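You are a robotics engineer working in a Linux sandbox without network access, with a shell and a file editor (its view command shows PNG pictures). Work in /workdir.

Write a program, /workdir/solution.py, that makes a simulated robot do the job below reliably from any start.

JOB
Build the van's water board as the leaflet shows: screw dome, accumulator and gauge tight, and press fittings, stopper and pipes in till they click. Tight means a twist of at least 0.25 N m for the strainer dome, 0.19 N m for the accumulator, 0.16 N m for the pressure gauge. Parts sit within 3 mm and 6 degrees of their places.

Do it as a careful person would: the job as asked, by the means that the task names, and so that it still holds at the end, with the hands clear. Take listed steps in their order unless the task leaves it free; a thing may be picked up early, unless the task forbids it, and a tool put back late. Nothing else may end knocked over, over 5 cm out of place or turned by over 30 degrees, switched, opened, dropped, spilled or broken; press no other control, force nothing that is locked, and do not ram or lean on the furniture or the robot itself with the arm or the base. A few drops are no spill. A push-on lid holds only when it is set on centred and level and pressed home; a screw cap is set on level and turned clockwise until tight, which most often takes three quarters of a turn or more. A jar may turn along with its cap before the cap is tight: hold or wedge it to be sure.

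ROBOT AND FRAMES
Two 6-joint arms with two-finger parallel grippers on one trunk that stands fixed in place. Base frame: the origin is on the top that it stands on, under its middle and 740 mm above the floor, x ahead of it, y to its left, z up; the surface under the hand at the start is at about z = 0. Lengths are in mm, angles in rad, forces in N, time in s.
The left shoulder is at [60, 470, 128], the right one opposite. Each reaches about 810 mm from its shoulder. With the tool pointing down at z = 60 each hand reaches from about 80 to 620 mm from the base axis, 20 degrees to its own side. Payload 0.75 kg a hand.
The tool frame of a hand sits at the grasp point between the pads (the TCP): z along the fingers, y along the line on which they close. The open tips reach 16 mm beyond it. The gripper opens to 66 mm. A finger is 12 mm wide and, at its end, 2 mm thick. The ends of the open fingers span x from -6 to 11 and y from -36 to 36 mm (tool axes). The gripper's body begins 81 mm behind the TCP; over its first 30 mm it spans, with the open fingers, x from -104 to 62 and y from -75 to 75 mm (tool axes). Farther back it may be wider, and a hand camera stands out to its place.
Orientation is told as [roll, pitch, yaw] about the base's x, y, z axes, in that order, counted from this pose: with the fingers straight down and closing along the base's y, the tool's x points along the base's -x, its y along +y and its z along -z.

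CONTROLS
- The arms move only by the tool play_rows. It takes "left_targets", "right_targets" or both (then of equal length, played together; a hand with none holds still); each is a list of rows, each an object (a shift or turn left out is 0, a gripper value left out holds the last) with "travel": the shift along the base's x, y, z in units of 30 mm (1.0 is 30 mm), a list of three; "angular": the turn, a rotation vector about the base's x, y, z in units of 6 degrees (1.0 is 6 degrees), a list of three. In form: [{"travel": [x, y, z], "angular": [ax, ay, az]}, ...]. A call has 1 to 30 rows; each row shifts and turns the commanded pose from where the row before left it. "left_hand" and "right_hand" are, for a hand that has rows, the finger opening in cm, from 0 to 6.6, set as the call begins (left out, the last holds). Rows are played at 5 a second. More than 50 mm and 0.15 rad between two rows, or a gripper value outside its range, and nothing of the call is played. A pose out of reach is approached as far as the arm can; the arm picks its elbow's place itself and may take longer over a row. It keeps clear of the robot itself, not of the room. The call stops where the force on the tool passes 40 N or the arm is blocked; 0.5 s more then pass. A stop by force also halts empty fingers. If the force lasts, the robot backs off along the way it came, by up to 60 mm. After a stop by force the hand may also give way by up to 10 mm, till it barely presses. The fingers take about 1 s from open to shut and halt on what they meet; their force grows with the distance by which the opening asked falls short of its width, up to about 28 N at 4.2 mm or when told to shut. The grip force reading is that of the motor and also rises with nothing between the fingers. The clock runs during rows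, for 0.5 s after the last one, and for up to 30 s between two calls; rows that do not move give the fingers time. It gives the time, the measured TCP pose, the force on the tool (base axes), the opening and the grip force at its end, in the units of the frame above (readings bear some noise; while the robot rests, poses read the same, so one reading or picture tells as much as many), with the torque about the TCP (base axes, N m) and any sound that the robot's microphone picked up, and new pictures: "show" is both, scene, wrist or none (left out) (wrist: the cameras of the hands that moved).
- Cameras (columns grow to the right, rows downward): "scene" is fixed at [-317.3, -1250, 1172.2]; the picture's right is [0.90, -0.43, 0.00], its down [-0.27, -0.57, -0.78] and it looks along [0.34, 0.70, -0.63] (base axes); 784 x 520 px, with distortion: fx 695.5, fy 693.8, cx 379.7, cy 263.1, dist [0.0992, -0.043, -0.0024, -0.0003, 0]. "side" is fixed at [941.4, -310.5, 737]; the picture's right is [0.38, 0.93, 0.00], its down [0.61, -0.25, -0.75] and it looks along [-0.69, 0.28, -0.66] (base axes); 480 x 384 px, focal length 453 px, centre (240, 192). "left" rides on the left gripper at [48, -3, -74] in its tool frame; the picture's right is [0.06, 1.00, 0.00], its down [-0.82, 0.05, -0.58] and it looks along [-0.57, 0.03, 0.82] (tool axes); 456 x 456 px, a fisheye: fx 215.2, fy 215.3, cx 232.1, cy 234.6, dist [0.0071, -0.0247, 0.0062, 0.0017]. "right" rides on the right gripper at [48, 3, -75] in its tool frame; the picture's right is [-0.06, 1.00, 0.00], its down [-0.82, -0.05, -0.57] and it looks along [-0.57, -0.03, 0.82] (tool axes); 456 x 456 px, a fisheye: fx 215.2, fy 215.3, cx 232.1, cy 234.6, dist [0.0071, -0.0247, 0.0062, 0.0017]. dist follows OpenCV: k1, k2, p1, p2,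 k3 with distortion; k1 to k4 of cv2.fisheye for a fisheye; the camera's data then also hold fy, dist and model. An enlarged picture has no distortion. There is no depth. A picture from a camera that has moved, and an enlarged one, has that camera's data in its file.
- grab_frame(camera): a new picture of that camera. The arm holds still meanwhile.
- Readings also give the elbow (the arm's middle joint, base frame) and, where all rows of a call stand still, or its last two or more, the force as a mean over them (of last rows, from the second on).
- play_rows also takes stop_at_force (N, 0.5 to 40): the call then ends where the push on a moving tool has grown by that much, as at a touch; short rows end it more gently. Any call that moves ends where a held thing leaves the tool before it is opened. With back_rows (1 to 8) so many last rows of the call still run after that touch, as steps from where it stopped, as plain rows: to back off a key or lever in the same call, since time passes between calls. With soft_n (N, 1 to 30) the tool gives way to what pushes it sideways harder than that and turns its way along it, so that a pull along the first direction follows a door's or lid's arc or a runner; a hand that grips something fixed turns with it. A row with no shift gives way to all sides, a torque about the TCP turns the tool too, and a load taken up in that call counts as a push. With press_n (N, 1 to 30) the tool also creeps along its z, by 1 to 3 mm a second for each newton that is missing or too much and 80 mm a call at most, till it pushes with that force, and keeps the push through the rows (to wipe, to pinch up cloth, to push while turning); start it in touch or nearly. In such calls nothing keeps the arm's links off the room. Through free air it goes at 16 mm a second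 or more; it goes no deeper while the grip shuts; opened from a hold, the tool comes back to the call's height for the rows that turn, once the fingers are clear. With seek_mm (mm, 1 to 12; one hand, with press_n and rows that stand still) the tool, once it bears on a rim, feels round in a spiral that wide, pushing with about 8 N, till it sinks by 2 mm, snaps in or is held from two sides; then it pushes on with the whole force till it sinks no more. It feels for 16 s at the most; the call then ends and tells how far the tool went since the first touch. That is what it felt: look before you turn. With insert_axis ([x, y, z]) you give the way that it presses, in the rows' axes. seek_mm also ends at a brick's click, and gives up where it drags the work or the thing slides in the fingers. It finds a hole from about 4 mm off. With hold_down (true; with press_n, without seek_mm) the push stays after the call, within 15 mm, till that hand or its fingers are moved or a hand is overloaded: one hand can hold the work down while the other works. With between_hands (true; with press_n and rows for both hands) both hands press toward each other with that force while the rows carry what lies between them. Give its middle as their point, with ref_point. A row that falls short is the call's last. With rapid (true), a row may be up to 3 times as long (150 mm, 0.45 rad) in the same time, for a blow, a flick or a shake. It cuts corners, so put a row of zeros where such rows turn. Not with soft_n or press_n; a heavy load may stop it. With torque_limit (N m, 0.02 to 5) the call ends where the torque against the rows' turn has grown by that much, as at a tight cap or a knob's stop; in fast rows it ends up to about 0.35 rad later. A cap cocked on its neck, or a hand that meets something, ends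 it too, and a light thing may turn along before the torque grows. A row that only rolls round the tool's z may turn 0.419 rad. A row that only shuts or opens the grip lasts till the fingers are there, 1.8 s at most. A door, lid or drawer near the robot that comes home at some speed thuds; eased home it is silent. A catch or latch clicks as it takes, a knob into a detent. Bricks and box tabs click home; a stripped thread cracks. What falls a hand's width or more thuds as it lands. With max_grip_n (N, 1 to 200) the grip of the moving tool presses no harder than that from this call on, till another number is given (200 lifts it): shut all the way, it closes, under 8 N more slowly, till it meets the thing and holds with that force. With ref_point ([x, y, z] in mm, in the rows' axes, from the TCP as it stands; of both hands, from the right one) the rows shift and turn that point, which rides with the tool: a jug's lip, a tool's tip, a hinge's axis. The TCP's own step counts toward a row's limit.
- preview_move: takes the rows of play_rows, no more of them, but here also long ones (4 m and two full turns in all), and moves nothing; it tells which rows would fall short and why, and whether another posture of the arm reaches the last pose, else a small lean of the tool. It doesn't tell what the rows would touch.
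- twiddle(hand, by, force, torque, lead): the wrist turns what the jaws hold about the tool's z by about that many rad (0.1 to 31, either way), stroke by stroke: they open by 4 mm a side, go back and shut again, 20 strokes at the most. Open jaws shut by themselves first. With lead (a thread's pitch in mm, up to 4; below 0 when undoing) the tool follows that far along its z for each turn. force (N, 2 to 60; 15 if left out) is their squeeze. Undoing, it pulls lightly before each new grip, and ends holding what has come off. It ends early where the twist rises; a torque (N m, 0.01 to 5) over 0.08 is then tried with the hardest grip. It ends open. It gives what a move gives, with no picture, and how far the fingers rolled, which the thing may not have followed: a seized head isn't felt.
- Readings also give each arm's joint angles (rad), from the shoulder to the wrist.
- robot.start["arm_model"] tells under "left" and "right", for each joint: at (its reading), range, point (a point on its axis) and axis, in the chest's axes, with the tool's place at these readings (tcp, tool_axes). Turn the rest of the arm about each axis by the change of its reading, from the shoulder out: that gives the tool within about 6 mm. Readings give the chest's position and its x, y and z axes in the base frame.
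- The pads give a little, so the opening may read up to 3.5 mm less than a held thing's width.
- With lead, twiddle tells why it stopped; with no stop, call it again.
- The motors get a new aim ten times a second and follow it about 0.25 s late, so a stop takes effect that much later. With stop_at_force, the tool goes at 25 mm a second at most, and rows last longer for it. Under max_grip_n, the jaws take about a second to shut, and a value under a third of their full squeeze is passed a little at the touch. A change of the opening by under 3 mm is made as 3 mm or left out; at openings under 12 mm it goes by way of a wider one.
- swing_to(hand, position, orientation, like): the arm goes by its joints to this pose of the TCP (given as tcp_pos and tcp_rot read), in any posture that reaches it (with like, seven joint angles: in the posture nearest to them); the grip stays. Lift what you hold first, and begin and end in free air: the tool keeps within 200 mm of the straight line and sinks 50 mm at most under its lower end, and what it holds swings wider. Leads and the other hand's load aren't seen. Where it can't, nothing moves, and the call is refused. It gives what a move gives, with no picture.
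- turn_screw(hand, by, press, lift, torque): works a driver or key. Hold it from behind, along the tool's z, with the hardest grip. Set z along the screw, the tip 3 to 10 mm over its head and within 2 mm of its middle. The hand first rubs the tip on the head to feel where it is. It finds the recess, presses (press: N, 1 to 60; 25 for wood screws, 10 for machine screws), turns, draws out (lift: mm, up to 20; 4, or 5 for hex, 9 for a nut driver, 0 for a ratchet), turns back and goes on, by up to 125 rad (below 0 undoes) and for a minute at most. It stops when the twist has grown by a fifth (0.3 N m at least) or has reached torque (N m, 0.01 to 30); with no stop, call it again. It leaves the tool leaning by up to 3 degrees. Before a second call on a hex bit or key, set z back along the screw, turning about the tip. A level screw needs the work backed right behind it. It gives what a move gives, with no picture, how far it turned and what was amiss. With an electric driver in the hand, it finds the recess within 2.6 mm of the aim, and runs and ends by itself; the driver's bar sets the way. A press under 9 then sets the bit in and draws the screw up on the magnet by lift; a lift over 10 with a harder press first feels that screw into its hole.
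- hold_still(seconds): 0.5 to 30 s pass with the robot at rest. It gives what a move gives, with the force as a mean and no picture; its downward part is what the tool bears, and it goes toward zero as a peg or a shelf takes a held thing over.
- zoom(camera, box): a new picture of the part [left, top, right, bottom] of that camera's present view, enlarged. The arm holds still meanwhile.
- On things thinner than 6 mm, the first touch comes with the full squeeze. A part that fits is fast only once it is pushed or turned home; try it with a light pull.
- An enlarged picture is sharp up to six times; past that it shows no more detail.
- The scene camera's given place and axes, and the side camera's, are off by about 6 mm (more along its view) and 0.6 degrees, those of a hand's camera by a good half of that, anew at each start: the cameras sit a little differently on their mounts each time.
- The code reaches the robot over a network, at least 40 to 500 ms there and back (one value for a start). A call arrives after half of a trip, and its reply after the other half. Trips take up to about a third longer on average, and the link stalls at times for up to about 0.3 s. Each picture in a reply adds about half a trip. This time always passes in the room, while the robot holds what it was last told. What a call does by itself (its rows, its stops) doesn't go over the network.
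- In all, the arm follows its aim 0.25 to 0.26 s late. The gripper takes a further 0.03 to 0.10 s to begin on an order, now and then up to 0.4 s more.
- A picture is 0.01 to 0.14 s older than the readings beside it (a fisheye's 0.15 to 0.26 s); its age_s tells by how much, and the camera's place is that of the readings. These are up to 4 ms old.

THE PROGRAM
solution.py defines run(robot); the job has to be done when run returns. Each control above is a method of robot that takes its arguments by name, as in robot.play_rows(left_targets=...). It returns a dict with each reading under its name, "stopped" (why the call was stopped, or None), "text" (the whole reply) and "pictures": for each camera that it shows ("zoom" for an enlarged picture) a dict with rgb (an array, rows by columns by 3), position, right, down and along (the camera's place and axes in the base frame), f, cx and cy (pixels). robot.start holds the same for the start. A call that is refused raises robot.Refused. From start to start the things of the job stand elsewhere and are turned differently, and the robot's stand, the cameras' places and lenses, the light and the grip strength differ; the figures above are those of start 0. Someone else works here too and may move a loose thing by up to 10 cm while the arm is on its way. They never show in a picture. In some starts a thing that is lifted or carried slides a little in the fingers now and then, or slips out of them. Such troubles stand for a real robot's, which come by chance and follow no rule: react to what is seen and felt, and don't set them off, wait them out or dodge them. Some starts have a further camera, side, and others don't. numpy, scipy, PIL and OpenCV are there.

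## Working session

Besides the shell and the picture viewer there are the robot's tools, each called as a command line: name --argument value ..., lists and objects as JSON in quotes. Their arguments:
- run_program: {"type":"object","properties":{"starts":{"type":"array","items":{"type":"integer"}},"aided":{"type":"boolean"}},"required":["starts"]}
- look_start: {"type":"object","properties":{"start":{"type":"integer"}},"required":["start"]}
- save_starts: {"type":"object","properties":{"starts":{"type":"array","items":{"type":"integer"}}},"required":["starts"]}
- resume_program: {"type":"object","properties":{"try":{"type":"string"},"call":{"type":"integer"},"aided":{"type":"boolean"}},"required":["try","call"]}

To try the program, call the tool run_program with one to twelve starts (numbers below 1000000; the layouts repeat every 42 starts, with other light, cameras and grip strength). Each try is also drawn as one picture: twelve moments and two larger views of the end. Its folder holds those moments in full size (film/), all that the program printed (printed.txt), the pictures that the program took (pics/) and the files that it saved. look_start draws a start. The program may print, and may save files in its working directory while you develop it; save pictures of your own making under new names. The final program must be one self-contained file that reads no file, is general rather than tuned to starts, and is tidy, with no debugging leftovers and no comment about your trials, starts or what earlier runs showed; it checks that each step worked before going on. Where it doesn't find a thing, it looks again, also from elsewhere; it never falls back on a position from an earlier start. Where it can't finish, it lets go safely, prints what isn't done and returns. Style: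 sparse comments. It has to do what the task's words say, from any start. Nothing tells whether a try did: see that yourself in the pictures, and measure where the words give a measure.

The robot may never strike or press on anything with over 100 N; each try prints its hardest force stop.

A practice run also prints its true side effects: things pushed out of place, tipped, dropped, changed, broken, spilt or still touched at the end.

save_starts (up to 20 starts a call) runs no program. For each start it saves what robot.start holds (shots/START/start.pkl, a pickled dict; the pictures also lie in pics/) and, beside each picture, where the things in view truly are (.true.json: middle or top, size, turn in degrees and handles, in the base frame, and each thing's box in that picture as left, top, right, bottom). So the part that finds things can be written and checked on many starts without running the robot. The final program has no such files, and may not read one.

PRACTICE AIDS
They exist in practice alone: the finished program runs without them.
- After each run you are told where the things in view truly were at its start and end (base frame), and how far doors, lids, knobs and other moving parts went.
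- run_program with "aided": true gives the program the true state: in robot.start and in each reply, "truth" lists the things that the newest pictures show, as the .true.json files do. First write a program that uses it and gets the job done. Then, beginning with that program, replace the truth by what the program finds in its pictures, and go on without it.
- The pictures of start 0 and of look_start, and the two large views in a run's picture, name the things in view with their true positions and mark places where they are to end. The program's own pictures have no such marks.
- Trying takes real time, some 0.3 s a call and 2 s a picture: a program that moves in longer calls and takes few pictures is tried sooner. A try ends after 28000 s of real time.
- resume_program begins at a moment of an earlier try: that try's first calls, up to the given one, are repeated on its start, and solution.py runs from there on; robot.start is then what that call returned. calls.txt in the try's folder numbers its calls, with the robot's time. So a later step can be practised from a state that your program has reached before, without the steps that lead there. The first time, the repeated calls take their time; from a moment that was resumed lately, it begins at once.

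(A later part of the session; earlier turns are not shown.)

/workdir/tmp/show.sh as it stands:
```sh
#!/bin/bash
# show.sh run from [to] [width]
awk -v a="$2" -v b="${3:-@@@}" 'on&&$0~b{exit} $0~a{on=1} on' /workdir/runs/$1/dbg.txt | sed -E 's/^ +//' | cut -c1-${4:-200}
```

```bash
cd /workdir; cat src/80_job.py
```

```text
# ---------------------------------------------------------------- the job

class Seat(NamedTuple):
    """Where a part goes. The heights are those of its lower end: fastened, set in loosely, at the mouth, and clear."""
    place: tuple
    home: float
    loose: float
    mouth: float
    clear: float
    grip_height: float = 0
    squeeze: float = 200
    twist: float = 0
    clicks: bool = False
    needs: str = None

    def at(self, height):
        return at([*self.place, height])


SEATS = {
    "seal": Seat(STRAINER, 49, 56, 61, 65),
    "screen": Seat(STRAINER, 51, 51, 61, 61, squeeze=14, needs="seal"),
    "dome": Seat(STRAINER, 53, 59, 61, 96, 30, squeeze=16, twist=0.25, needs="screen"),
    "accumulator": Seat(TANK_BOSS, 43, 49.5, 55, 55, 78, twist=0.19),
    "gauge": Seat(GAUGE_BOSS, 43, 48.5, 55, 55, 42, twist=0.16),
    **{f"{name} fitting": Seat(PORTS[name], 37, 38.5, 55, 55, 50, clicks=True) for name in COLOURS},
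    "stopper": Seat(PORTS["spare"], 37, 39.5, 55, 55, clicks=True),
    **{f"{name} pipe": Seat(PORTS[name], 79, 80.5, 97, 97, 54, clicks=True, needs=f"{name} fitting") for name in COLOURS},
}
STEPS = [["seal"], ["screen"], ["dome"], ["accumulator"], ["gauge"],
         [f"{name} fitting" for name in COLOURS] + ["stopper"], [f"{name} pipe" for name in COLOURS]]
FINGERTIP = 16.5
WRIST_DRAG, MOST_TURN = 0.15, 32.0


def seated(part, height, within=3.0):
    """Tells whether the part stands over its seat with its lower end no higher than that."""
    upward = abs(part.axis[2]) if part.kind in REVERSIBLE else part.axis[2]
    end = part.centre - part.axis * np.sign(part.axis[2]) * part.length / 2
    return (part.seen and upward > np.cos(0.04 * within) and norm(end[:2] - SEATS[part.name].place) < within
            and end[2] < height + within * 0.7)


def set_in(part):
    return seated(part, SEATS[part.name].loose, 9 if part.kind == "seal" else 4.5)


def plumb(T, place):
    return pose(between(T[:3, 2], -Z) @ T[:3, :3], place)


class Job(Cell):
    taken = None

    def install(self, part):
        seat = SEATS[part.name]
        pushes = 0
        for _ in range(10):
            try:
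                if not part.seen:
                    self.search(part)
                if not set_in(part) or pushes == 3:
                    pushes = 0
                    self.move(part)
                elif seat.twist:
                    self.screw(part)
                elif seat.clicks:
                    self.push_home(part)
                elif not seated(part, seat.home, 2):
                    pushes += 1
                    self.push_down(part, 12 if part.kind == "screen" else 47 if pushes == 1 else 43.6)
                if seated(part, seat.home) if part.fast else not (seat.twist or seat.clicks) and seated(part, seat.home, 2):
                    part.done = True
                    return
            except (Trouble, self.robot.Refused, np.linalg.LinAlgError) as trouble:
                print(f"{part.name}: {trouble}")
                self.let_go()

    def let_go(self):
        """Puts back what a hand holds, and draws the hands away from what is near them."""
        for arm in self.arms:
            with contextlib.suppress(Trouble, self.robot.Refused):
                if arm.held and not set_in(arm.held):
                    arm.glide(shifted(arm.T, Z * LIFT))
                    self.set_down(arm.held, self.taken)
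            with contextlib.suppress(Trouble, self.robot.Refused):
                if arm.held and not set_in(arm.held):
                    arm.glide(dropped(arm.held, arm.held.T) @ inv(arm.hold), push=0)
                    arm.held.seen = False
            with contextlib.suppress(Trouble, self.robot.Refused):
                if arm.held or arm.room(arm.q[None], self.obstacles(), 12)[0] < 10:
                    self.release(arm, min(arm.width + 12, OPEN))

    def move(self, part):
        """Takes the part to its seat, or to a place from which it can be taken there."""
        seat = SEATS[part.name]
        goal = seat.at(seat.clear if part.kind == "seal" else seat.loose)
        leg = plan(part, goal, seat.clear + 22 - goal[2, 3], self.arms, self.obstacles(but=[part]))
        if not leg:
            part.seen = False
            raise Trouble("no grasp has room")
        take, put = leg
        part.T, part.fast = take.T, False
        with take.arm.trying(take.tool):
            self.pick(part, take)
        with put.arm.trying(put.tool):
            if put.T is not goal:
                return self.set_down(part, put)
            if part.kind == "seal":
                self.hover(part, put)
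                tool = self.carrying(put, goal)
                put.arm.reach(shifted(tool, Z * (seat.mouth + FINGERTIP + 2.5 - tool[2, 3])), 0.7)
            else:
                self.insert(part, put)
            self.release(put.arm, put.opening)
        self.check(part)

    def pick(self, part, take):
        arm = take.arm
        self.park(self.other(arm))
        arm.grip(take.opening)
        self.travel(arm, arm.solve(backed(take.tool, APPROACH))[0])
        if not self.track(part, [self.look(arm)], [2, 2, 0.7], [0.02, 0.02, 0.06]):
            raise Trouble("it is not where it was")
        middle = apply(take.T, part.middle)
        tool = shifted(pose(between(take.T[:3, 2], part.axis), np.zeros(3)) @ shifted(take.tool, -middle), part.centre)
        arm.reach(backed(tool, 32), 2)
        if arm.reach(tool, 1.2, step=7) > 4:
            part.seen = False
            raise Trouble("the fingers do not get round it")
        arm.grip(0, SEATS[part.name].squeeze)
        if not -4 < arm.width - take.span < 2:
            part.seen = False
            raise Trouble("the fingers missed it")
        slip = gap(inv(arm.T) @ tool, np.eye(4)) * [1, 0, 1, 0, 1, 0]
        arm.held, arm.hold = part, nudged(np.eye(4), slip) @ inv(tool) @ part.T
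        self.taken = take._replace(T=part.T)
        loose = [other for other in self.known(but=[part]) if not other.done]
        arm.glide(shifted(arm.T, LIFT * way_out(part, loose)), step=7)

    @staticmethod
    def carrying(put, T):
        """The tool's pose, turned as in the plan, that has the held part at T."""
        tools = T @ pose(spin(2, compass(720)), np.zeros(3)) @ inv(put.arm.hold)
        return tools[norm(gap(tools, put.tool)[:, 3:]).argmin()]

    @staticmethod
    def release(arm, opening):
        arm.held = None
        arm.grip(opening)
        arm.glide(backed(arm.T, APPROACH))

    def set_down(self, part, put):
        arm = put.arm
        self.travel(arm, arm.solve(self.carrying(put, shifted(put.T, Z * LIFT)))[0])
        with contextlib.suppress(Trouble):
            self.measure(arm, [self.look(arm)])
        if arm.reach(self.carrying(put, shifted(put.T, Z * 4)), 1.5) < 3:
            arm.glide(self.carrying(put, put.T), push=1)
        self.release(arm, put.opening)
        self.track(part, [self.look(arm)], [4, 4, 0.7], [0.02, 0.02, 0.1])

    def hover(self, part, put):
        """Holds the part just over its seat, measured from two sides."""
        arm, seat = put.arm, SEATS[part.name]
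        self.travel(arm, arm.solve(self.carrying(put, seat.at(seat.clear + 22)))[0])
        watcher = self.other(arm)
        watcher.grip(OPEN)
        self.measure(arm, self.inspect(watcher, np.r_[seat.place, seat.clear + 8], 150, [self.look(arm)], but=[part]))
        arm.reach(self.carrying(put, seat.at(seat.clear + 6)), 2.5)
        self.measure(arm, [self.look(arm), self.look(watcher)])

    def insert(self, part, put):
        arm, seat = put.arm, SEATS[part.name]
        for _ in range(3):
            self.hover(part, put)
            if self.enter(part, put):
                break
            arm.glide(self.carrying(put, seat.at(seat.clear + 10)))
        else:
            raise Trouble("it does not go in")
        arm.glide(self.carrying(put, seat.at(seat.loose)), step=3, push=3)
        if seat.clicks and seat.grip_height and angle(arm.T[:3, 2], -Z) < 1:
            part.fast = self.click(arm, (14, 22, 28))
        arm.press(0)

    def enter(self, part, put):
        """Lowers the part into the mouth, circling if it stands on the rim. Tells whether it went in."""
        arm, seat = put.arm, SEATS[part.name]
        inside = max(seat.mouth - 3.5, seat.loose + 2.5)
        if arm.reach(self.carrying(put, seat.at(seat.mouth + 2.5)), 0.7, step=6) > 4:
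            return False
        arm.glide(self.carrying(put, seat.at(inside - 2)), step=2, push=3)
        for radius in (1.2, 2.2, 3.2):
            if part.T[2, 3] > inside:
                circle = shifted(self.carrying(put, seat.at(inside)), spin(2, compass(12)) @ X * radius)
                arm.follow(arm.solve(circle)[0], step=1, push=4)
        return part.T[2, 3] < inside and norm(part.T[:2, 3] - seat.place) < 7

    def click(self, arm, pushes):
        """Pushes ever harder until it clicks. Tells whether it did."""
        self.state["sounds"].clear()
        for push in pushes:
            arm.press(push)
            if push > 20 and re.search("snap|click", " ".join(self.state["sounds"])):
                return True
        return False

    def check(self, part):
        """Looks from two sides at how the part stands in its seat."""
        seat = SEATS[part.name]
        middle = np.r_[seat.place, seat.home + part.length / 2]
        views = []
        for arm in sorted(self.arms, key=lambda arm: norm(arm.T[:3, 3] - middle)):
            if norm(arm.T[:3, 3] - middle) < 200:
                views.append(self.look(arm))
            else:
                views = self.inspect(arm, middle, 170, views, but=[part])
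        self.track(part, views, also=[seat.at(seat.home), seat.at(seat.loose)])

    @contextlib.contextmanager
    def straddling(self, part, height, opening, across=(0, 0)):
        """Keeps a hand over the seated part, in line with it, with the TCP at that height of the part.
        across: the line on which the fingers should stand."""
        place = np.r_[SEATS[part.name].place, part.centre[2] - part.length / 2 + height]
        arm = min(self.arms, key=lambda arm: norm(arm.shoulder - place))
        lean, turn = grid((0, 0.25, 0.5), np.linspace(-np.pi / 2, np.pi / 2, 13)).T
        tools = aim(place, arm.heading(place), np.array([0 * lean, lean, lean]), turn)
        tools[2] = backed(tools[2], max(part.length - height + 32, 20))
        q, slack = arm.solve(tools)
        obstacles = self.obstacles(but=[part])
        room = np.min([arm.body_room(way, obstacles, 8) for way in q], 0)
        best = (lean + np.abs(turn) - 12 * np.abs(tools[0, :, :2, 1] @ across) - room / 2
                + 40 * np.maximum(0.2 - slack[2], 0) + arm.risk(q[2]) / 4).argmin()
        self.park(self.other(arm))
        arm.grip(opening)
        with arm.trying(tools[2, best]):
            self.travel(arm, q[2, best])
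            self.look(arm)
            arm.reach(tools[2, best], 1.5)
            if lean[best]:
                arm.glide(tools[1, best], step=7)
            arm.reach(tools[0, best], 0.7, step=7)
            yield arm
            arm.press(0)
            arm.grip(opening)
            arm.follow(q[:, best], step=10)

    def push_down(self, part, opening):
        """Pushes the seal down the neck with both fingertips, or the screen into its recess."""
        seat = SEATS[part.name]
        height = part.length + FINGERTIP + 3 + part.radius * norm(part.axis[:2])
        across = unit(part.axis[:2] + RANDOM.normal(0, 0.03, 2))
        with self.straddling(part, height, opening, across) as arm:
            arm.glide(shifted(arm.T, Z * (seat.home + part.length + FINGERTIP - arm.T[2, 3])), step=2, push=3)
            for push in (8, 16, 24):
                arm.press(push)
                if arm.T[2, 3] < seat.home + part.length + FINGERTIP + 0.5:
                    break
        self.check(part)

    def push_home(self, part):
        height = SEATS[part.name].grip_height
        with self.straddling(part, height or part.length + FINGERTIP + 2, 2 * part.radius + 12 if height else 0) as arm:
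            arm.grip(0)
            part.fast = self.click(arm, (5, 16, 23, 28, 31))
        self.check(part)
        part.fast = part.fast or seated(part, SEATS[part.name].home - 1.5)

    def screw(self, part):
        """Runs the part down stroke by stroke with a light grip, then tightens it with a firm one."""
        def grip_at(roll, squeeze):
            arm.reach(plumb(arm.T, place), 1.5)
            arm.follow([np.r_[arm.q[:5], roll * arm.sign]])
            arm.reach(plumb(arm.T, place), 0.8)
            arm.grip(0, squeeze)
            if abs(arm.width + 1 - 2 * part.radius) > 3:
                part.seen = False
                raise Trouble("the fingers missed it")
            arm.press(3)

        seat = SEATS[part.name]
        opening = min(2 * part.radius + 13, OPEN)
        place = np.r_[seat.place, (seat.home + seat.loose) / 2 + seat.grip_height]
        drags = [WRIST_DRAG]
        with self.straddling(part, seat.grip_height, opening) as arm:
            first, stroke = self.free_stroke(arm, part)
            for _ in range(int(MOST_TURN / stroke) + 3):
                grip_at(first, 16)
                try:
                    arm.twist(stroke, torque_limit=0.12)
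                    drags.append(arm.torque)
                except Stalled:
                    arm.grip(opening)
                    grip_at(np.clip(arm.q[5] * arm.sign, first, first + stroke - 0.2), 200)
                    part.fast = arm.wind_up(1.5 * seat.twist + np.median(drags) + 0.14)
                arm.grip(opening)
                if part.fast:
                    break
        self.check(part)

    def free_stroke(self, arm, part):
        """The beginning and the length of the longest turn for which the hand has room."""
        rolls = np.arange(-2.6, 2.65, 0.1)
        postures = np.c_[np.tile(arm.solve(shifted(arm.T, -5 * Z))[0][:5], (len(rolls), 1)), rolls * arm.sign]
        room = arm.room(postures, self.obstacles(but=[part]), 2)
        now = np.abs(rolls - arm.q[5] * arm.sign).argmin()
        blocked = np.r_[-2.7, rolls[room < room[now] - 1.5], 2.7]
        low, high = blocked[blocked < rolls[now]].max() + 0.1, blocked[blocked > rolls[now]].min() - 0.1
        stroke = np.clip(high - low, 0.5, 3.8)
        return (low + high - stroke) / 2, stroke

    def build(self):
        for arm in self.arms:
            self.look(arm, self.robot.start["pictures"][arm.name])
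        for step in STEPS:
            for name in step * 2:
                part, needs = self.parts[name], SEATS[name].needs
                if not part.done and (not needs or self.parts[needs].done):
                    self.install(part)
        for arm in self.arms * 2:
            with contextlib.suppress(Trouble, self.robot.Refused):
                self.park(arm)
        undone = [name for name in SEATS if not self.parts[name].done]
        print("Not done: " + ", ".join(undone) if undone else "The water board is built.")


def run(robot):
    Job(robot).build()
```

```bash
cd /workdir; cat src/60_arm.py
```

```text
# ---------------------------------------------------------------- the arms

UPPER_ARM, FOREARM, HAND = np.array([59.55, 0, 300]), 300.0, 199.8
FLANGE = np.array([[0, 0, 1.0], [0, 1, 0], [-1, 0, 0]])
DOWN = np.diag([-1.0, 1.0, -1.0])
JOINT_LOW = np.array([-1.6, -1.7, 0.27, -2.8, 0.28, -2.95])
JOINT_HIGH = np.array([2.4, 1.18, 2.85, 2.8, 2.12, 2.95])
LOADED = np.eye(6)[[1, 2, 4]]
OPEN = 66.0
# Expected size of the model's errors: joint zeros, sag of three joints, place of the base, camera mount.
ERROR_SPREAD = np.r_[[0.05] * 6, [0.015] * 3, 10, 50, 3, [3] * 3, [0.007] * 3]
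MODEL_NOISE = np.r_[[0.6] * 3, [0.002] * 3]
POSE_NOISE, JOINT_NOISE = np.r_[[0.1] * 3, [0.0008] * 3], 0.0006
# A joint is a spring (N mm per rad) that droops under the arm's weight and sticks within its play.
STIFFNESS = np.array([185, 185, 185, 120, 120, 20]) * 1e3
DROOP = np.array([0, 17.2, 8.8, 0, 2.7, 0]) / 1e3
PLAY, PLAY_BY_LOAD = np.array([[5.3, 4, 6.9, 1.7, 1.4, 4.6], [0, 6, 0, 0, 0, 0]]) / 1e3

FINGER = Hull([(x, y, z) for z, xs, ys in ((16.5, (-3.5, 8), (0, 2)), (-35, (-23, 22), (4, 26)),
                                           (-50, (-29, 29), (5.4, 27.5)), (-75, (-20, 20), (6, 27.5)))
               for x in xs for y in ys], BLACK)
PALM = [Box((-20, 20), (-76, 76), (-99, -62), BLACK), Box((-38, 20), (-25, 25), (-135, -86), BLACK),
        Hull([(x, y, z) for x, z in ((-103, -96), (-117, -116), (-117, -140), (-30, -140), (-30, -118), (-62, -113))
              for y in (-24, 24)], BLACK)]
CAMERA_BOX = Box((41, 62), (-11, 11), (-125, -73), BLACK)
HAND_HUB = Lathe([(0, -215), (38, -215, BLACK), (38, -130, BLACK), (0, -130, BLACK)])
LINK = Lathe([(0, -30), (50, -30, BLACK), (50, 330, BLACK), (0, 330, BLACK)])
FOOT = Lathe([(113, 0), (113, 6, BLACK), (75, 6, BLACK), (75, 150, BLACK), (0, 150, BLACK)])
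MAST = Lathe([(52, 0), (52, 50, GREY), (35, 50, GREY), (35, 130, BLACK), (0, 130, BLACK)])
POLE = Lathe([(35, 0), (35, 800, BLACK)])


def dots(hull, step):
    return np.r_[hull.skin(step)[0], hull.lines[0][::int(step)], hull.points]


FINGER_DOTS = np.r_[[p for p in dots(FINGER, 3) if p[2] > 6], [p for p in dots(FINGER, 9) if p[2] > -62]]
PALM_DOTS = np.concatenate([dots(solid, 14) for solid in PALM + [CAMERA_BOX]])


def aim(place, heading, tilt=0.0, roll=0.0):
    """A tool pose that points down, but leans by tilt toward the heading."""
    return pose(spin(2, heading) @ spin(1, -np.asarray(tilt)) @ DOWN @ spin(2, roll), place)


def backed(T, distance):
    return shifted(T, -distance * T[..., :3, 2])


def jaws(width):
    return pose(np.eye(3), Y * width / 2), pose(np.diag([1, -1, 1]), -Y * width / 2)


def loads(q):
    """How hard the arm's weight turns each joint."""
    pitch = q[..., 1] + q[..., 2] - np.pi / 2
    hand = np.cos(pitch) * np.cos(q[..., 4]) - np.sin(pitch) * np.sin(q[..., 4]) * np.cos(q[..., 3])
    wrist = np.cos(pitch) * np.cos(q[..., 4]) * np.cos(q[..., 3]) - np.sin(pitch) * np.sin(q[..., 4])
    elbow = np.cos(pitch) + 0.2 * hand
    return np.stack([np.sin(q[..., 1] + 0.2) + 0.6 * elbow, elbow, 0.3 * wrist], -1) @ LOADED


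class Trouble(Exception):
    """A step did not go as planned."""


class FellShort(Trouble):
    """An arm did not reach a pose."""


class Stalled(Trouble):
    """A turn met the torque that was asked for."""


class Arm:
    """One arm. Joint angles are always as read; tool() and solve() allow for the errors found so far."""

    def __init__(self, robot, name, state):
        self.robot, self.name, self.state = robot, name, state
        self.sign = -1 if name == "left" else 1
        self.errors = np.zeros(len(ERROR_SPREAD))
        self.doubt = np.diag(ERROR_SPREAD ** 2)
        self.sightings, self.mishaps = [], []
        self.held = self.hold = None
        self.mount = inv(self.read_pose()) @ View(robot.start["pictures"][name]).T
        self.order = self.q

    def read(self, what):
        return np.array(self.state[f"{self.name}_{what}"], float)

    def read_pose(self):
        return pose(Rotation.from_euler("xyz", self.read("tcp_rot")).as_matrix() @ DOWN, self.read("tcp_pos"))

    @property
    def q(self):
        """The joint angles, sharpened by the finer reading of the tool's pose."""
        q = self.read("joint angles")[[0, 1, 3, 4, 5, 6]]
        J = self.jacobian(q, self.nominal)
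        weighted = J.T / POSE_NOISE ** 2
        return q + inv(weighted @ J + np.eye(6) / JOINT_NOISE ** 2) @ weighted @ gap(self.read_pose(), self.nominal(q))

    @property
    def width(self):
        return float(self.read("grip_width"))

    @property
    def torque(self):
        """The torque against a clockwise turn of the hand."""
        return -self.read("torque") @ self.read_pose()[:3, 2]

    @property
    def T(self):
        return self.tool(self.q)

    @property
    def shoulder(self):
        return [60, -470 * self.sign, 128] + self.errors[9:12]

    def heading(self, place):
        return np.arctan2(place[1] - self.shoulder[1], place[0] - self.shoulder[0])

    @staticmethod
    def offsets(q, errors):
        return errors[..., :6] + loads(q) * (errors[..., 6:9] @ LOADED)

    def chain(self, q, errors):
        """The tool's pose and the elbow's place."""
        q = q + self.offsets(q, errors)
        R = spin(2, self.sign * q[..., 0]) @ spin(1, q[..., 1])
        elbow = [60, -470 * self.sign, 128] + errors[..., 9:12] + R @ UPPER_ARM
        R = R @ spin(1, q[..., 2] - np.pi / 2)
        wrist = elbow + R[..., 0] * FOREARM
        R = R @ spin(0, self.sign * q[..., 3]) @ spin(1, q[..., 4]) @ spin(0, self.sign * q[..., 5])
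        return pose(R @ FLANGE, wrist + R[..., 0] * HAND), elbow

    def tool(self, q):
        return self.chain(q, self.errors)[0]

    def nominal(self, q):
        return self.chain(q, np.zeros_like(self.errors))[0]

    @staticmethod
    def jacobian(q, model):
        return gap(model(q + 1e-4 * np.eye(6)), model(q)).T / 1e-4

    def lens_mount(self, errors):
        return nudged(self.mount, errors[..., 12:])

    def solve(self, T):
        """Joint angles for tool poses, and how far they stay within their ranges (below 0: out of reach)."""
        wrist = T[..., :3, 3] - HAND * T[..., :3, 2] - self.shoulder
        upper, crook = norm(UPPER_ARM), np.arctan2(UPPER_ARM[0], UPPER_ARM[2])
        heading = np.arctan2(wrist[..., 1], wrist[..., 0])
        bend = np.arccos(np.clip((norm(wrist) ** 2 - upper ** 2 - FOREARM ** 2) / (2 * upper * FOREARM), -1, 1))
        lean = (np.arctan2(norm(wrist[..., :2]), wrist[..., 2])
                - np.arctan2(FOREARM * np.sin(bend), upper + FOREARM * np.cos(bend)))
        M = spin(1, np.pi / 2 - lean - bend) @ spin(2, -heading) @ T[..., :3, :3] @ FLANGE.T
        q = np.stack([self.sign * heading, lean - crook, bend + crook, self.sign * np.arctan2(M[..., 1, 0], -M[..., 2, 0]),
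                      np.arccos(np.clip(M[..., 0, 0], -1, 1)), self.sign * np.arctan2(M[..., 0, 1], M[..., 0, 2])], -1)
        q = q - self.offsets(q - self.errors[:6], self.errors)
        return q, np.minimum(q - JOINT_LOW, JOINT_HIGH - q).min(-1)

    def camera(self, q):
        """The camera's poses at these joint angles, and their change with each of the model's errors."""
        trials = (self.errors + 1e-3 * np.r_[np.zeros((1, len(self.errors))), np.diag(ERROR_SPREAD)])[:, None]
        poses = self.chain(q, trials)[0] @ self.lens_mount(trials)
        return poses[0], np.moveaxis(gap(poses[1:], poses[0]), 0, -1) / (1e-3 * ERROR_SPREAD)

    def calibrate(self, T, information):
        """Refits the model to all camera poses seen so far, most closely to those near the present posture."""
        self.sightings.append((self.q, T, inv(information + 1e-6 * np.eye(6))))
        q, seen, blur = map(np.array, zip(*self.sightings))
        remoteness = 1.5 - 1.3 * np.exp(-norm(q - q[-1]) / 0.4 - np.arange(len(q))[::-1] / 8)
        weights = inv(blur + remoteness[:, None, None] ** 2 * np.diag(MODEL_NOISE ** 2))
        for round_ in range(5):
            model, J = self.camera(q)
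            miss = gap(seen, model)
            misfit = np.einsum("ni,nij,nj->n", miss, weights, miss) * (round_ > 1)
            weighted = np.swapaxes(J, 1, 2) @ weights / (1 + misfit / 40)[:, None, None]
            self.doubt = inv((weighted @ J).sum(0) + np.diag(ERROR_SPREAD ** -2))
            self.errors += self.doubt @ (np.einsum("nij,nj->i", weighted, miss) - self.errors / ERROR_SPREAD ** 2)
        unexplained = apply(T, 110 * Z) - apply(self.camera(q[-1:])[0][0], 110 * Z)
        if norm(unexplained) > 2.5:
            self.errors[9:12] += unexplained

    def hand_solids(self):
        return [FINGER.placed(self.T @ jaw) for jaw in jaws(self.width)] + [solid.placed(self.T) for solid in PALM]

    def link_solids(self):
        T, elbow = self.chain(self.q, self.errors)
        wrist = T[:3, 3] - HAND * T[:3, 2]
        return [LINK.placed(at(self.shoulder, elbow - self.shoulder)), LINK.placed(at(elbow, wrist - elbow))]

    def solids(self):
        return self.hand_solids() + self.link_solids() + [CAMERA_BOX.placed(self.T), HAND_HUB.placed(self.T)]

    @staticmethod
    def finger_room(T, width, obstacles, cap):
        points = FINGER_DOTS + Y * np.reshape(width, (-1, 1, 1)) / 2
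        return nearest(obstacles, apply(T, np.concatenate([points, points * [1, -1, 1]], 1)), cap).min(1)

    def body_room(self, q, obstacles, cap):
        T, elbow = self.chain(q, self.errors)
        forearm = T[:, :3, 3] - HAND * T[:, :3, 2] - elbow
        bones = np.concatenate([elbow[:, None] + np.linspace(0, 1, 8)[:, None] * forearm[:, None],
                                apply(T, Z * [[-145], [-172]])], 1)
        return np.min([nearest(obstacles, points, cap + margin).min(1) - margin
                       for points, margin in ((apply(T, PALM_DOTS), 6), (bones, 48))], 0)

    def room(self, q, obstacles, cap):
        """The least gap, up to cap, between the obstacles and the arm with what it holds."""
        T = self.tool(q)
        room = np.minimum(self.finger_room(T, self.width, obstacles, cap), self.body_room(q, obstacles, cap))
        if self.held:
            room = np.minimum(room, nearest(obstacles, apply(T @ self.hold, self.held.shell), cap).min(1))
        return room

    def risk(self, q):
        """A cost for postures that bring the fingers near the arm's base, or are like one in which a step failed."""
        room = norm(apply(self.nominal(q), [[0, 35, -29], [0, -35, -29]]) - [65, -470 * self.sign, 45]).min(-1) - 136
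        return (np.clip(2 - room / 10, 0, 4) ** 2 + 40 * np.maximum(q[..., 2] - 2.55, 0) ** 2
                + sum(4 * np.exp(-norm((q - bad) * [8, 8, 8, 3, 3, 2]) ** 2 / 4) for bad in self.mishaps))

    @contextlib.contextmanager
    def trying(self, T):
        try:
            yield
        except Trouble:
            self.mishaps.append(self.solve(T)[0])
            raise

    def play(self, nudges, width=None, **options):
        """Plays rows, given as nudges in the frame of the readings."""
        rows = [{"travel": (d[:3] / 30).tolist(), "angular": (np.degrees(d[3:]) / 6).tolist()} for d in nudges]
        if width is not None:
            options[f"{self.name}_hand"] = float(np.clip(width, 0, OPEN)) / 10
        for first in range(0, len(rows), 30):
            self.state.update(self.robot.play_rows(**{f"{self.name}_targets": rows[first:first + 30]}, **options))
            self.state["sounds"] += re.findall(r"heard: (.*)", self.state["text"])
            stopped, text = self.state["stopped"], self.state["text"]
            if stopped or "out of reach" in text:
                self.order = self.q + DROOP * loads(self.q)
            if self.held:
                self.held.T = self.T @ self.hold
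                if "left the tool" in text or self.width < 2:
                    self.held.seen, self.held = False, None
                    raise Trouble("it slipped out of the fingers")
            if stopped:
                raise (Stalled if "torque" in stopped else Trouble)(stopped)
            if "out of reach" in text:
                raise FellShort("the arm fell short")

    def grip(self, width, force=200):
        if abs(width - self.width) > 1.5:
            self.play(np.zeros((2 if width else 5, 6)), width, max_grip_n=force)

    def command(self, orders, **options):
        """Moves the springs' points of rest through these joint angles."""
        orders = np.array([self.order, *orders])
        poses = self.nominal(orders - DROOP * loads(orders))
        moves = gap(poses[1:], poses[:-1])
        pieces = np.maximum(norm(moves[:, :3]) / 48, norm(moves[:, 3:]) / 0.145).astype(int) + 1
        self.order = orders[-1]
        self.play([*np.repeat(moves / pieces[:, None], pieces, 0), np.zeros(6)], **options)

    def steps(self, stations, step):
        """Joint angles at most step mm apart that lead from the present ones through the stations."""
        stations = np.array([self.q, *stations])
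        fine = np.concatenate([np.linspace(a, b, 40) for a, b in zip(stations, stations[1:])])
        poses = self.nominal(fine)
        moves = gap(poses[1:], poses[:-1])
        effort = np.r_[0, np.cumsum(np.max([norm(moves[:, :3]) / step, norm(moves[:, 3:]) / min(0.135, step / 100),
                                            np.abs(np.diff(fine, axis=0)).max(1) / 0.25], 0))]
        marks = np.linspace(0, effort[-1], int(effort[-1]) + 2)
        return np.stack([np.interp(marks, effort, joint) for joint in fine.T], 1)

    def follow(self, stations, step=40, push=None):
        """Goes through the stations, leading each joint by its play. With push (N, downward) a touch is expected."""
        path = self.steps(stations, step)
        play = PLAY + PLAY_BY_LOAD * np.abs(loads(path))
        leans = [np.clip((self.order - path[0]) / play[0], -1, 1)]
        for change in np.diff(path, axis=0):
            leans.append(np.clip(leans[-1] + change / 0.0005, -1, 1))
        self.command((path + play * leans)[1:] + self.strain(push or 0))
        if push is None:
            miss = self.q - path[-1]
            self.order = self.order + miss - np.clip(miss * 0.6, -0.002, 0.002)

    def strain(self, push):
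        return -push * self.jacobian(self.q, self.tool)[2] / STIFFNESS

    def press(self, push):
        """Builds up a downward push where the tool stands."""
        self.command(np.linspace(self.order, self.q + self.strain(push), 5)[1:])

    def twist(self, by, **options):
        """Turns the hand clockwise."""
        self.command(self.order + np.linspace(0, by * self.sign * np.eye(6)[5], int(by / 0.135) + 2)[1:], **options)

    def wind_up(self, torque):
        """Turns the hand on by small steps until it bears that torque at rest. Tells whether it came to that."""
        for _ in range(24):
            self.twist(np.clip(torque - self.torque, 0.1, 0.3) * 1e3 / STIFFNESS[5])
            if self.torque > torque:
                return True
        return False

    def glide(self, T, step=10, push=None):
        """Moves the tool to T in a straight line."""
        way = gap(T, self.T)
        share = np.linspace(0, 1, int(norm(way[:3]) / 10 + norm(way[3:]) / 0.05) + 2)[1:, None]
        self.follow(self.solve(nudged(self.T, share * way))[0], step, push)

    def reach(self, T, within=1.0, step=10):
        """Glides to T until the tool, or the end of what it holds, is within so many mm of its place or is blocked."""
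        point, miss = self.hold[:3, 3] if self.held else np.zeros(3), np.inf
        for _ in range(4):
            self.glide(T, step)
            before, miss = miss, norm((apply(T, point) - apply(self.T, point)) * [1, 1, 0.6])
            if not within < miss < max(0.75 * before, 3):
                break
        return miss
```

```bash
cd /workdir; cat src/75_plan.py; tmp/show.sh 025_start60 'INSTALL dome' 'SEARCH' 190 | head -70
```

```text
# ---------------------------------------------------------------- choosing grasps

# Where the pads may meet a part: (height along its axis, offset from it, thickness, cost).
HANDLES = {
    "seal": [(2, 24.4, 5.2, 0), (2, -24.4, 5.2, 0)],
    "screen": [(32, 0, 29.5, 0), (24, 0, 29, 0.2)],
    "dome": [(30, 0, 52, 0)],
    "accumulator": [(68, 0, 56, 0), (52, 0, 56, 0.4), (86, 0, 56, 0.3)],
    "gauge": [(35, 0, 42, 0)],
    "fitting": [(47, 0, 24, 0), (37, 0, 23.5, 0.2), (27, 0, 24, 1.0), (4, 0, 12, 2.0)],
    "stopper": [(29, 0, 21.6, 0), (24, 0, 21.6, 0.4), (4, 0, 12, 2.0)],
    "pipe": [(54, 0, 12, 0), (40, 0, 12, 0.3)],
}
REVERSIBLE, STEADY = ("seal", "screen"), ("seal", "screen", "dome")
SPINS = compass(24)
APPROACH, LIFT = 45.0, 32.0
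LEG_COST = 2.0
HAND_CORNERS = np.concatenate([solid.points for solid in [FINGER, CAMERA_BOX] + PALM])


def upright(T):
    """The same pose of a turned part, but with its y level."""
    axis = T[:3, 2]
    return pose(spin(2, np.arctan2(axis[1], axis[0])) @ spin(1, angle(axis, Z)), T[:3, 3])


def reversed_pose(part):
    return part.T @ pose(spin(0, np.pi), Z * part.length)


def cramp(room, slack):
    return 4 / (np.clip(room, 0, 9) + 1) + 5 / slack


class Grasps:
    """All the ways to hold a part, by its sides or by its ends, apart from the turn about its axis."""

    def __init__(self, part):
        ways = []
        for depth in (12, 14) if part.kind == "seal" else (0, 6, 9):
            for height, offset, span, cost in HANDLES[part.kind]:
                tools = backed(aim([0, offset, height], 0, compass(36)), depth)
                gaps = Arm.finger_room(shifted(tools, 2 * Z), span + 3, [part.placed(np.eye(4))], 1)
                ways += [(tool, span, cost + (depth / 12) ** 2) for tool in tools[gaps > -abs(offset)]]
            if part.length < OPEN - 5:
                tools = backed(aim(part.middle, 0, np.pi / 2, [-np.pi / 2, np.pi / 2]), depth + abs(offset))
                ways += [(tool, part.length, 2 + (depth / 12) ** 2) for tool in tools]
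        self.poses, self.span, self.cost = map(np.array, zip(*ways))

    def tools(self, T):
        return upright(T) @ pose(spin(2, SPINS), np.zeros(3)) @ self.poses[:, None]


class Station:
    """A pose of a part, with the cost of holding it there for one arm, by grasp and turn."""

    def __init__(self, grasps, arm, T, rise):
        self.grasps, self.arm, self.T, self.rise = grasps, arm, T, rise
        self.checked = np.zeros(len(grasps.cost), bool)
        tools = grasps.tools(T)
        tilt = angle(tools[..., :3, 2], -Z)
        cant = np.abs(tools[..., 2, 1])
        headroom = (tools[..., 2, :3] @ HAND_CORNERS.T).min(-1) + tools[..., 2, 3]
        self.costs = np.where((tilt < 1.3) & (cant < 0.75) & (headroom > -1.5),
                              tilt ** 2 + 5 * cant ** 2 + grasps.cost[:, None] / 2, np.inf)
        self.cramp = cramp(headroom, 18)
        self.costs += self.cramp
        self.widths = np.zeros(tilt.shape)
        able = np.isfinite(self.costs)
        tools = tools[able]
        q, slack = arm.solve(np.array([tools, backed(tools, APPROACH), shifted(tools, Z * rise)]))
        self.costs[able] += np.where(slack.min(0) > 0, 0.05 / (np.abs(slack.min(0)) + 0.03) + arm.risk(q[0]), np.inf)

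    def check(self, obstacles, wanted, leeway):
        """Adds the cost of tight room to the wanted grasps, and picks their openings."""
        grasp, turn = np.nonzero(np.isfinite(self.costs) & (wanted & ~self.checked)[:, None])
        self.checked |= wanted
        for batch in np.array_split(np.arange(len(grasp)), len(grasp) // 300 + 1) if len(grasp) else ():
            where = grasp[batch], turn[batch]
            tools, span = self.grasps.tools(self.T)[where], self.grasps.span[where[0]]
            widths = np.minimum(span + np.array([[18], [12], [7]]), OPEN)
            room = np.array([self.arm.finger_room(tools, width, obstacles, 9) for width in widths]) + leeway
            choice = np.minimum(room, (widths - span) / 2 * 0.8).round(1).argmax(0), np.arange(len(span))
            self.widths[where], room = widths[choice], room[choice]
            for way in (backed(tools, 12), backed(tools, 28), shifted(tools, Z * self.rise / 2)):
                room = np.minimum(room, self.arm.finger_room(way, widths[choice], obstacles, 9) + leeway)
            for way in (tools, backed(tools, APPROACH), shifted(tools, Z * self.rise)):
                if (room > 0).any():
                    room[room > 0] = np.minimum(room[room > 0],
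                                                self.arm.body_room(self.arm.solve(way[room > 0])[0], obstacles, 9))
            self.costs[where] += np.where(room > 0, cramp(room, widths[choice] - span) - self.cramp[where], np.inf)

    def hold(self, grasp):
        turn = self.costs[grasp].argmin()
        return Hold(self.arm, self.T, self.grasps.tools(self.T)[grasp, turn], self.grasps.span[grasp],
                    self.widths[grasp, turn])


class Hold(NamedTuple):
    arm: Arm
    T: np.ndarray
    tool: np.ndarray
    span: float
    opening: float


def resting_poses(part, obstacles):
    """Poses on free and level ground in which a part can be put down between two grasps."""
    spots = grid(np.arange(100, 481, 20), np.arange(-400, 401, 20), [0])
    spots[:, 2] = ground(spots)
    around = spots[:, None] + spin(2, compass(12)) @ X * (part.reach + 12)
    room = nearest(obstacles[2:], spots + Z * 15, 80) - part.reach - 12
    room[(np.abs(ground(around) - spots[:, 2:]).max(1) > 1) | (spots[:, 2] > MAT_TOP + 1)] = 0
    poses = []
    while room.max() > 0:
        spot = spots[(room - (room <= 0) * 100 - np.abs(spots[:, 1]) / 50).argmax()]
        room[norm(spots - spot) < 130] = 0
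        if part.kind in STEADY:
            poses.append(dropped(part, posed(part, spot, 0, 0)))
        if part.kind != "dome":
            poses += list(dropped(part, posed(part, spot, compass(8), 0.85 if part.kind == "seal" else np.pi / 2)))
    return poses


def way_out(part, neighbours):
    """The direction in which a part is lifted: straight up, unless that takes a neighbour along."""
    ways = np.r_[[Z], *(spin(2, compass(12)) @ spin(1, lean) @ Z for lean in (0.5, 0.8, 1.1))]
    swept = apply(part.T, part.shell) + ways[:, None, None] * np.linspace(5, LIFT, 6)[:, None, None]
    overlap = -nearest(neighbours, swept, 1).min(2).clip(None, 0).mean(1)
    return ways[(overlap + 2 * angle(ways, Z)).argmin()]


def plan(part, goal, rise, arms, obstacles, leeway=0):
    """The first leg of the best way to bring a part to its goal: how it is taken up and how it is put down.
    The fingers may brush what is near by leeway mm."""
    grasps = Grasps(part)
    starts = [part.T] + [reversed_pose(part)] * (part.kind in REVERSIBLE)
    nodes = [[Station(grasps, arm, goal, rise) for arm in arms]]
    for poses, enough in ((starts, 13), (resting_poses(part, obstacles), np.inf)):
        nodes += [[Station(grasps, arm, T, LIFT) for arm in arms] for T in poses]
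        while True:
            costs = np.array([[station.costs.min(1) for station in node] for node in nodes], np.float32)
            costs = costs.reshape(len(nodes), -1)
            legs = np.array([(costs + row).min(1) for row in costs]) + LEG_COST
            total, onward = dijkstra(legs, indices=0, return_predecessors=True)
            way = [1 + total[1:1 + len(starts)].argmin()]
            if not total[way[0]] < enough:
                break
            used = []
            while way[-1]:
                way.append(onward[way[-1]])
                choices = costs[way[-2:]].sum(0).reshape(len(arms), -1)
                side = choices.min(1).argmin()
                used += [(nodes[k][side], choices[side]) for k in way[-2:]]
            if all(station.checked[choices.argmin()] for station, choices in used):
                return [station.hold(choices.argmin()) for station, choices in used[:2]]
            for station, choices in used:
                station.check(obstacles, choices < choices.min() + 1, leeway)
    return plan(part, goal, rise, arms, obstacles, leeway + 2) if leeway < 4 else None


INSTALL dome
PICK dome left tilt 11.2 at 30.0 open 66.0 [471.1 383.5 7.4] [.36 .02 .93]
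#86 t199 r16 [367.3 -477.8 331.6] 12.8 F [6 -1 6]
#87 t200 l2 [382.1 108.1 128.4] .20 F [2 0 -2] w 65.8 .00
#88 t204 l13 [492.9 385.1 81.0] 10.8 F [-1 -1 1]
look32 l .82 [-.22 .03 -.22]
seen dome [480.4 384.4 29.5] [.35 .00 .94] moved [.39 .44 -.93] [14.5 .59 1.7]
#90 t206 l3 [488.7 382.3 66.5] 10.3 F [3 0 3]
#91 t207 l2 [487.7 383.1 66.0] 10.5 F [8 -1 -1]
#92 t209 l6 [482.2 383.8 33.9] 10.6 F [1 -1 2]
#93 t212 l5 [481.5 384.3 32.4] 10.6 F [-1 0 1] w 50.6 13.2
#94 t214 l6 tip [471.5 385.1 37.6] [.35 .01] F [-1 -1 -5] w 50.6 13.2
HOVER dome left tilt 10.0 at 30.0 open 66.0 [382.0 108.0 59.0] [.00 .00 1.0]
#95 t218 l16 tip [382.8 106.3 117.7] [-.00 -.00] F [-6 8 -4] w 50.6 13.4
look33 l .89 [-.48 .25 .19]
#97 t222 r15 [432.3 -4.4 203.0] 46.6 F [-6 -4 -1]
look34 r .85 [.01 .09 .03]
hold [33, 34] [9.7 .52 1.2] [-1.2 .59 .57 -.17 -2.3 .01]
#99 t224 l3 tip [380.8 108.5 102.4] [.00 .00] F [0 -2 3] w 50.6 13.2
look35 l .89 [.02 .16 -.17]
look36 r .85 [-.00 .01 -.07]
hold [35, 36] [13.7 .54 1.5] [-4.0 -.15 1.5 -.07 -2.7 .01]
#102 t228 l8 tip [381.2 109.2 67.3] [-.00 .00] F [0 -2 2] w 50.6 13.0
#103 t229 l2 tip [381.2 109.0 62.0] [.00 -.00] F [-8 7 -3] w 50.6 13.5
#104 t230 l2 tip [382.5 108.1 65.4] [.00 -.00] F [-4 5 -2] w 50.6 12.8
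#105 t232 l2 tip [382.2 107.3 62.7] [-.00 .00] F [6 -8 1] w 50.6 13.5
#106 t233 l3 tip [381.0 109.0 56.0] [.00 -.00] F [1 -1 7] w 50.4 13.8
#107 t234 l3 tip [381.3 109.6 56.0] [.00 -.00] F [1 -1 -1] w 50.4 13.3
press 0
#108 t236 l5 tip [381.8 109.0 56.2] [.00 -.00] F [2 -3 1] w 50.4 13.7
#109 t238 l2 [380.5 111.5 85.6] 4.8 F [3 -4 1] w 65.5 .10
#110 t240 l6 [377.5 114.2 125.2] 4.2 F [1 -1 -5]
CHECK dome
look37 l .89 [.29 .00 .03]
look38 r .85 [.05 .02 -.05]
UNSEEN dome [-2.8 .21 -2.5] [-3.4 .25 -2.5]
```

```bash
cd /workdir/tmp; cat t16.py; S=70 python t16.py 025_start60 "dome" 32 33 34 35 36 37; for r in ../runs/02[125]_start*; do echo "$(basename $r): $(awk '/INSTALL dome/{on=1} /INSTALL accum/{on=0} on&&/^ hold/{print}' $r/dbg.txt | sed 's/ hold//' | tr '\n' '|' | cut -c1-260)"; done
```

```text
from dev import *
def load(run,v): return pickle.load(open(f'/workdir/runs/{run}/v{v}.pkl','rb'))
def crop(v,P,size=60,solids=None,scene=None,px=380):
    uv=v.project(P); h=size*v.focal[0]/norm(P-v.eye); k=px/2/h
    M=np.array([[k,0,px/2-uv[0]*k],[0,k,px/2-uv[1]*k]])
    im=np.ascontiguousarray(np.clip(cv2.warpAffine(v.rgb+(1-v.usable[...,None])*[0,25,0],M,(px,px),flags=cv2.INTER_CUBIC),0,255).astype(np.uint8))
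    for s in solids or []:
        p,_=s.edges(apply(inv(s.T),v.eye))
        for u in v.project(apply(s.T,p)): cv2.circle(im,tuple(np.int32((M@np.r_[u,1])*16)),8,(0,255,255),-1,cv2.LINE_AA,4)
    return im
def cell(run,v):
    d=load(run,v); n=int(run.split('start')[1]); c=Job(FakeRobot(n%42)); c.state.update(d['state'])
    c.leaflet=LEAFLET.placed(d['leaflet']) if d['leaflet'] is not None else None
    for k,T in d['parts'].items(): c.parts[k].T=T; c.parts[k].seen=T is not None; c.parts[k].done=k in d['done']
    for a,e,(h,H) in zip(c.arms,d['errors'],d['held']): a.errors=e; a.held=h and c.parts[h]; a.hold=H
    for a,x in zip(c.arms,d.get('cal',())): a.doubt,a.sightings,a.mount=x
    return c
if __name__=='__main__':
    run,name=sys.argv[1:3]; ims=[]; size=float(os.environ.get('S',60))
    for v in map(int,sys.argv[3:]):
        d=load(run,v); p=[p for p in kit() if p.name==name][0]; p.T=d['parts'][name]
        ims.append(crop(unpack(d['view']),p.centre,size,[p]))
    montage(ims,4)
021_start0:  [33, 34] [2.9 .35 .84] [1.2 .19 1.1] [1.0 .90 1.9 -.27 .36 -.03]| [35, 36] [3.2 .44 .57] [2.6 .35 .78] [.55 -.25 5.0 .05 2.8 .01]|
021_start11:  [33, 34] [14.9 .53 1.8] [14.3 .45 2.5] [2.6 .41 3.3 -.00 3.7 -.02]| [35, 36] [11.1 .51 1.7] [1.1 .16 1.5] [.24 -.34 -.43 -.01 .11 .00]|
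021_start12:  [33, 34] [18.5 .44 2.4] [19.8 .46 2.4] [-2.9 .77 -2.7 -.44 -5.0 -.09]| [35, 36] [27.0 .58 2.1] [12.6 .39 2.1] [-1.1 -.91 .35 .33 -1.7 .09]|
021_start16:  [33, 34] [4.4 .40 .86] [6.6 .48 .91] [-6.8 .31 -3.4 .14 -13.6 .04]| [35, 36] [10.4 .45 1.4] [3.2 .27 1.2] [3.0 -.50 1.7 -.38 4.3 .05]|
021_start19: 
021_start2: 
021_start29:  [33, 34] [6.1 .45 .97] [3.7 .36 .95] [4.6 .25 3.7 .34 5.5 -.04]| [35, 36] [6.9 .50 1.0] [3.7 .36 1.1] [2.5 -.43 -1.5 .19 2.0 -.02]|
021_start32:  [33, 34] [26.2 .69 1.5] [24.2 .70 1.4] [4.2 .56 -2.3 -1.1 3.7 -.15]| [35, 36] [27.5 .65 1.8] [25.5 .62 1.8] [-.67 .27 1.1 -.40 -.80 -.04]|
021_start33:  [33, 34] [12.8 .58 1.2] [2.0 .25 1.1] [-.94 -.03 -2.3 1.0 -2.0 -.01]| [35, 36] [8.0 .53 .92] [12.2 .53 1.3] [-1.2 -.99 -.50 .46 -7.5 -.02]|
021_start39:  [45, 46] [5.0 .43 .87] [7.5 .42 1.5] [-2.0 -.26 -2.1 .56 -8.7 .03]| [47, 48] [8.2 .43 1.3] [11.4 .56 1.1] [3.5 .34 5.4 -.55 6.8 -.02]|
021_start5:  [33, 34] [23.0 .69 1.2] [11.4 .48 1.1] [.16 .44 -2.6 -.44 -.27 -.06]| [35, 36] [24.8 .67 1.4] [24.2 .66 1.4] [-.41 -.01 1.3 -.48 -.16 -.09]|
021_start8: 
022_start1:  [33, 34] [19.8 .74 .93] [15.3 .67 .85] [.50 -.12 -1.8 -.68 .43 -.21]| [35, 36] [20.5 .73 1.0] [18.4 .70 1.0] [.36 -.58 .11 .52 .54 .08]|
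022_start13:  [33, 34] [10.5 .42 2.0] [9.9 .41 1.9] [-2.5 1.3 1.7 -.33 -1.8 .10]| [35, 36] [11.1 .55 1.2] [9.2 .46 1.4] [-.52 -.27 3.1 -.15 .40 .03]|
022_start17:  [33, 34] [13.5 .44 1.8] [5.6 .26 2.0] [-1.7 -.25 -1.4 1.3 -1.3 .32]| [35, 36] [7.9 .36 1.7] [14.9 .47 1.9] [2.7 -.38 -.42 -.35 1.7 .00]|
022_start19:  [37, 38] [7.0 .43 1.6] [12.8 .44 2.7] [1.6 .22 -10.3 -.25 -9.1 -.01]| [39, 40] [10.9 .46 1.9] [9.8 .43 2.0] [.08 -.19 -.64 .10 .21 .01]|
022_start2:  [33, 34] [13.9 .57 1.2] [7.0 .37 1.5] [.02 -.24 .74 .56 1.1 -.11]| [35, 36] [8.4 .43 1.4] [5.8 .33 1.7] [-5.2 -.39 3.3 .58 -5.3 -.07]|
022_start22:  [33, 34] [10.4 .55 1.3] [9.4 .42 2.1] [-2.3 .92 2.1 -.19 -2.0 .13]| [35, 36] [7.8 .44 1.6] [5.7 .36 1.7] [-1.2 -.15 -.51 -.40 -1.3 -.02]|
022_start28:  [33, 34] [-1.1 .36 -.23] [-.25 .47 -.03] [-2.1 .35 -.55 .39 -2.9 -.03]| [37] [23.6 .71 1.2] [25.1 .68 1.4] [-5.6 .44 2.5 -.71 -4.8 -.09]| [43, 44] [20.1 .61 1.4] [22.8 .59 1.7] [1.9 -.62 .33 .11 1.4 -.13]| [45, 46] [20.2 .60 1.5] [19.1 .58 1.5] [.54 .38 -.41 
022_start31:  [33, 34] [20.4 .47 2.4] [20.2 .47 2.3] [-.77 -.16 -2.4 .88 -1.6 .22]| [35, 36] [24.6 .54 2.2] [23.1 .50 2.5] [-.63 -.80 1.0 .60 .91 .16]|
022_start39:  [45, 46] [5.3 .48 .81] [2.0 .40 .48] [-3.2 .40 .24 .11 -2.4 -.02]| [47, 48] [11.1 .58 1.1] [10.3 .55 1.2] [.34 -.36 1.0 .26 -.10 .03]|
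022_start4:  [81, 82] [34.6 .59 2.6] [26.4 .51 2.8] [-4.2 .39 -.54 -.75 -3.9 -.08]| [83, 84] [31.7 .56 2.7] [13.7 .37 2.8] [-5.7 .05 1.3 -.31 -6.8 -.06]|
022_start7:  [37, 38] [9.6 .62 .77] [8.4 .39 1.8] [.32 .41 -2.1 -.13 -.16 -.02]| [39, 40] [11.7 .48 1.5] [7.1 .37 1.6] [1.1 -.56 2.1 .23 -.42 -.06]|
022_start8:  [43, 44] [13.5 .45 1.7] [14.4 .48 1.7] [.72 -1.6 .21 1.3 1.2 -.02]| [45, 46] [10.6 .47 1.4] [11.6 .50 1.4] [-.47 .50 -.27 -.58 -.57 .01]|
025_start45:  [33, 34] [5.9 .43 1.1] [5.0 .33 1.5] [.29 .95 1.5 -.36 -.75 -.06]| [35, 36] [9.6 .50 1.3] [.48 -.45 2.9 .00 2.2 .01]|
025_start48:  [33, 34] [6.7 .53 .82] [-1.1 .61 -1.5 .17 -2.6 -.03]| [35, 36] [13.3 .53 1.6] [-5.5 -.60 4.0 .50 -4.3 -.04]|
025_start51:  [41, 42] [25.5 .61 1.8] [-4.4 .12 2.7 -.94 -3.8 -.09]| [43, 44] [25.1 .67 1.5] [-.96 .27 .58 -.26 -.65 -.03]|
025_start52:  [33, 34] [10.5 .52 1.4] [-3.0 -.23 1.8 .96 -2.0 .03]| [35, 36] [10.6 .57 1.2] [-1.3 .41 1.1 -.27 -1.1 -.02]|
025_start56:  [33, 34] [2.3 .32 .67] [2.9 .38 .59] [.00 .00 .00 .00 .00 .00]| [35, 36] [2.2 .41 .39] [.44 .14 .78] [4.9 -.29 -.76 .54 3.0 -.03]|
025_start57:  [37, 38] [15.7 .61 1.0] [1.4 -.54 -1.5 -.11 1.1 -.00]| [39, 40] [25.7 .71 1.3] [-.46 .45 .60 .29 .16 .03]|
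025_start60:  [33, 34] [9.7 .52 1.2] [-1.2 .59 .57 -.17 -2.3 .01]| [35, 36] [13.7 .54 1.5] [-4.0 -.15 1.5 -.07 -2.7 .01]|
025_start62:  [33, 34] [7.7 .43 1.4] [8.8 .41 1.7] [1.6 .94 4.0 -.11 2.2 -.07]| [35, 36] [7.3 .48 1.1] [3.5 .36 .88] [1.2 -.79 -.25 .50 .78 -.02]|
025_start63:  [33, 34] [7.5 .37 1.8] [9.4 .38 2.3] [2.5 .47 .08 -.25 2.0 .06]| [35, 36] [10.5 .47 1.6] [4.1 .28 1.8] [3.5 -.19 3.9 .25 5.0 -.03]|
025_start65:  [33, 34] [12.6 .50 1.7] [-2.6 .01 2.5 .61 -.64 -.01]| [35, 36] [21.8 .64 1.9] [-3.8 -.07 1.5 -.33 -3.2 -.02]|
025_start66:  [33, 34] [10.4 .58 .96] [-2.5 -.03 .57 .06 -3.4 -.09]| [35, 36] [17.2 .58 1.6] [-1.6 -.02 .59 -.26 -1.2 .02]|
025_start67:  [33, 34] [19.1 .62 1.4] [1.7 .27 -2.0 -.27 1.3 -.00]| [35, 36] [21.3 .73 1.2] [.53 .39 .28 .03 .21 .02]|
```

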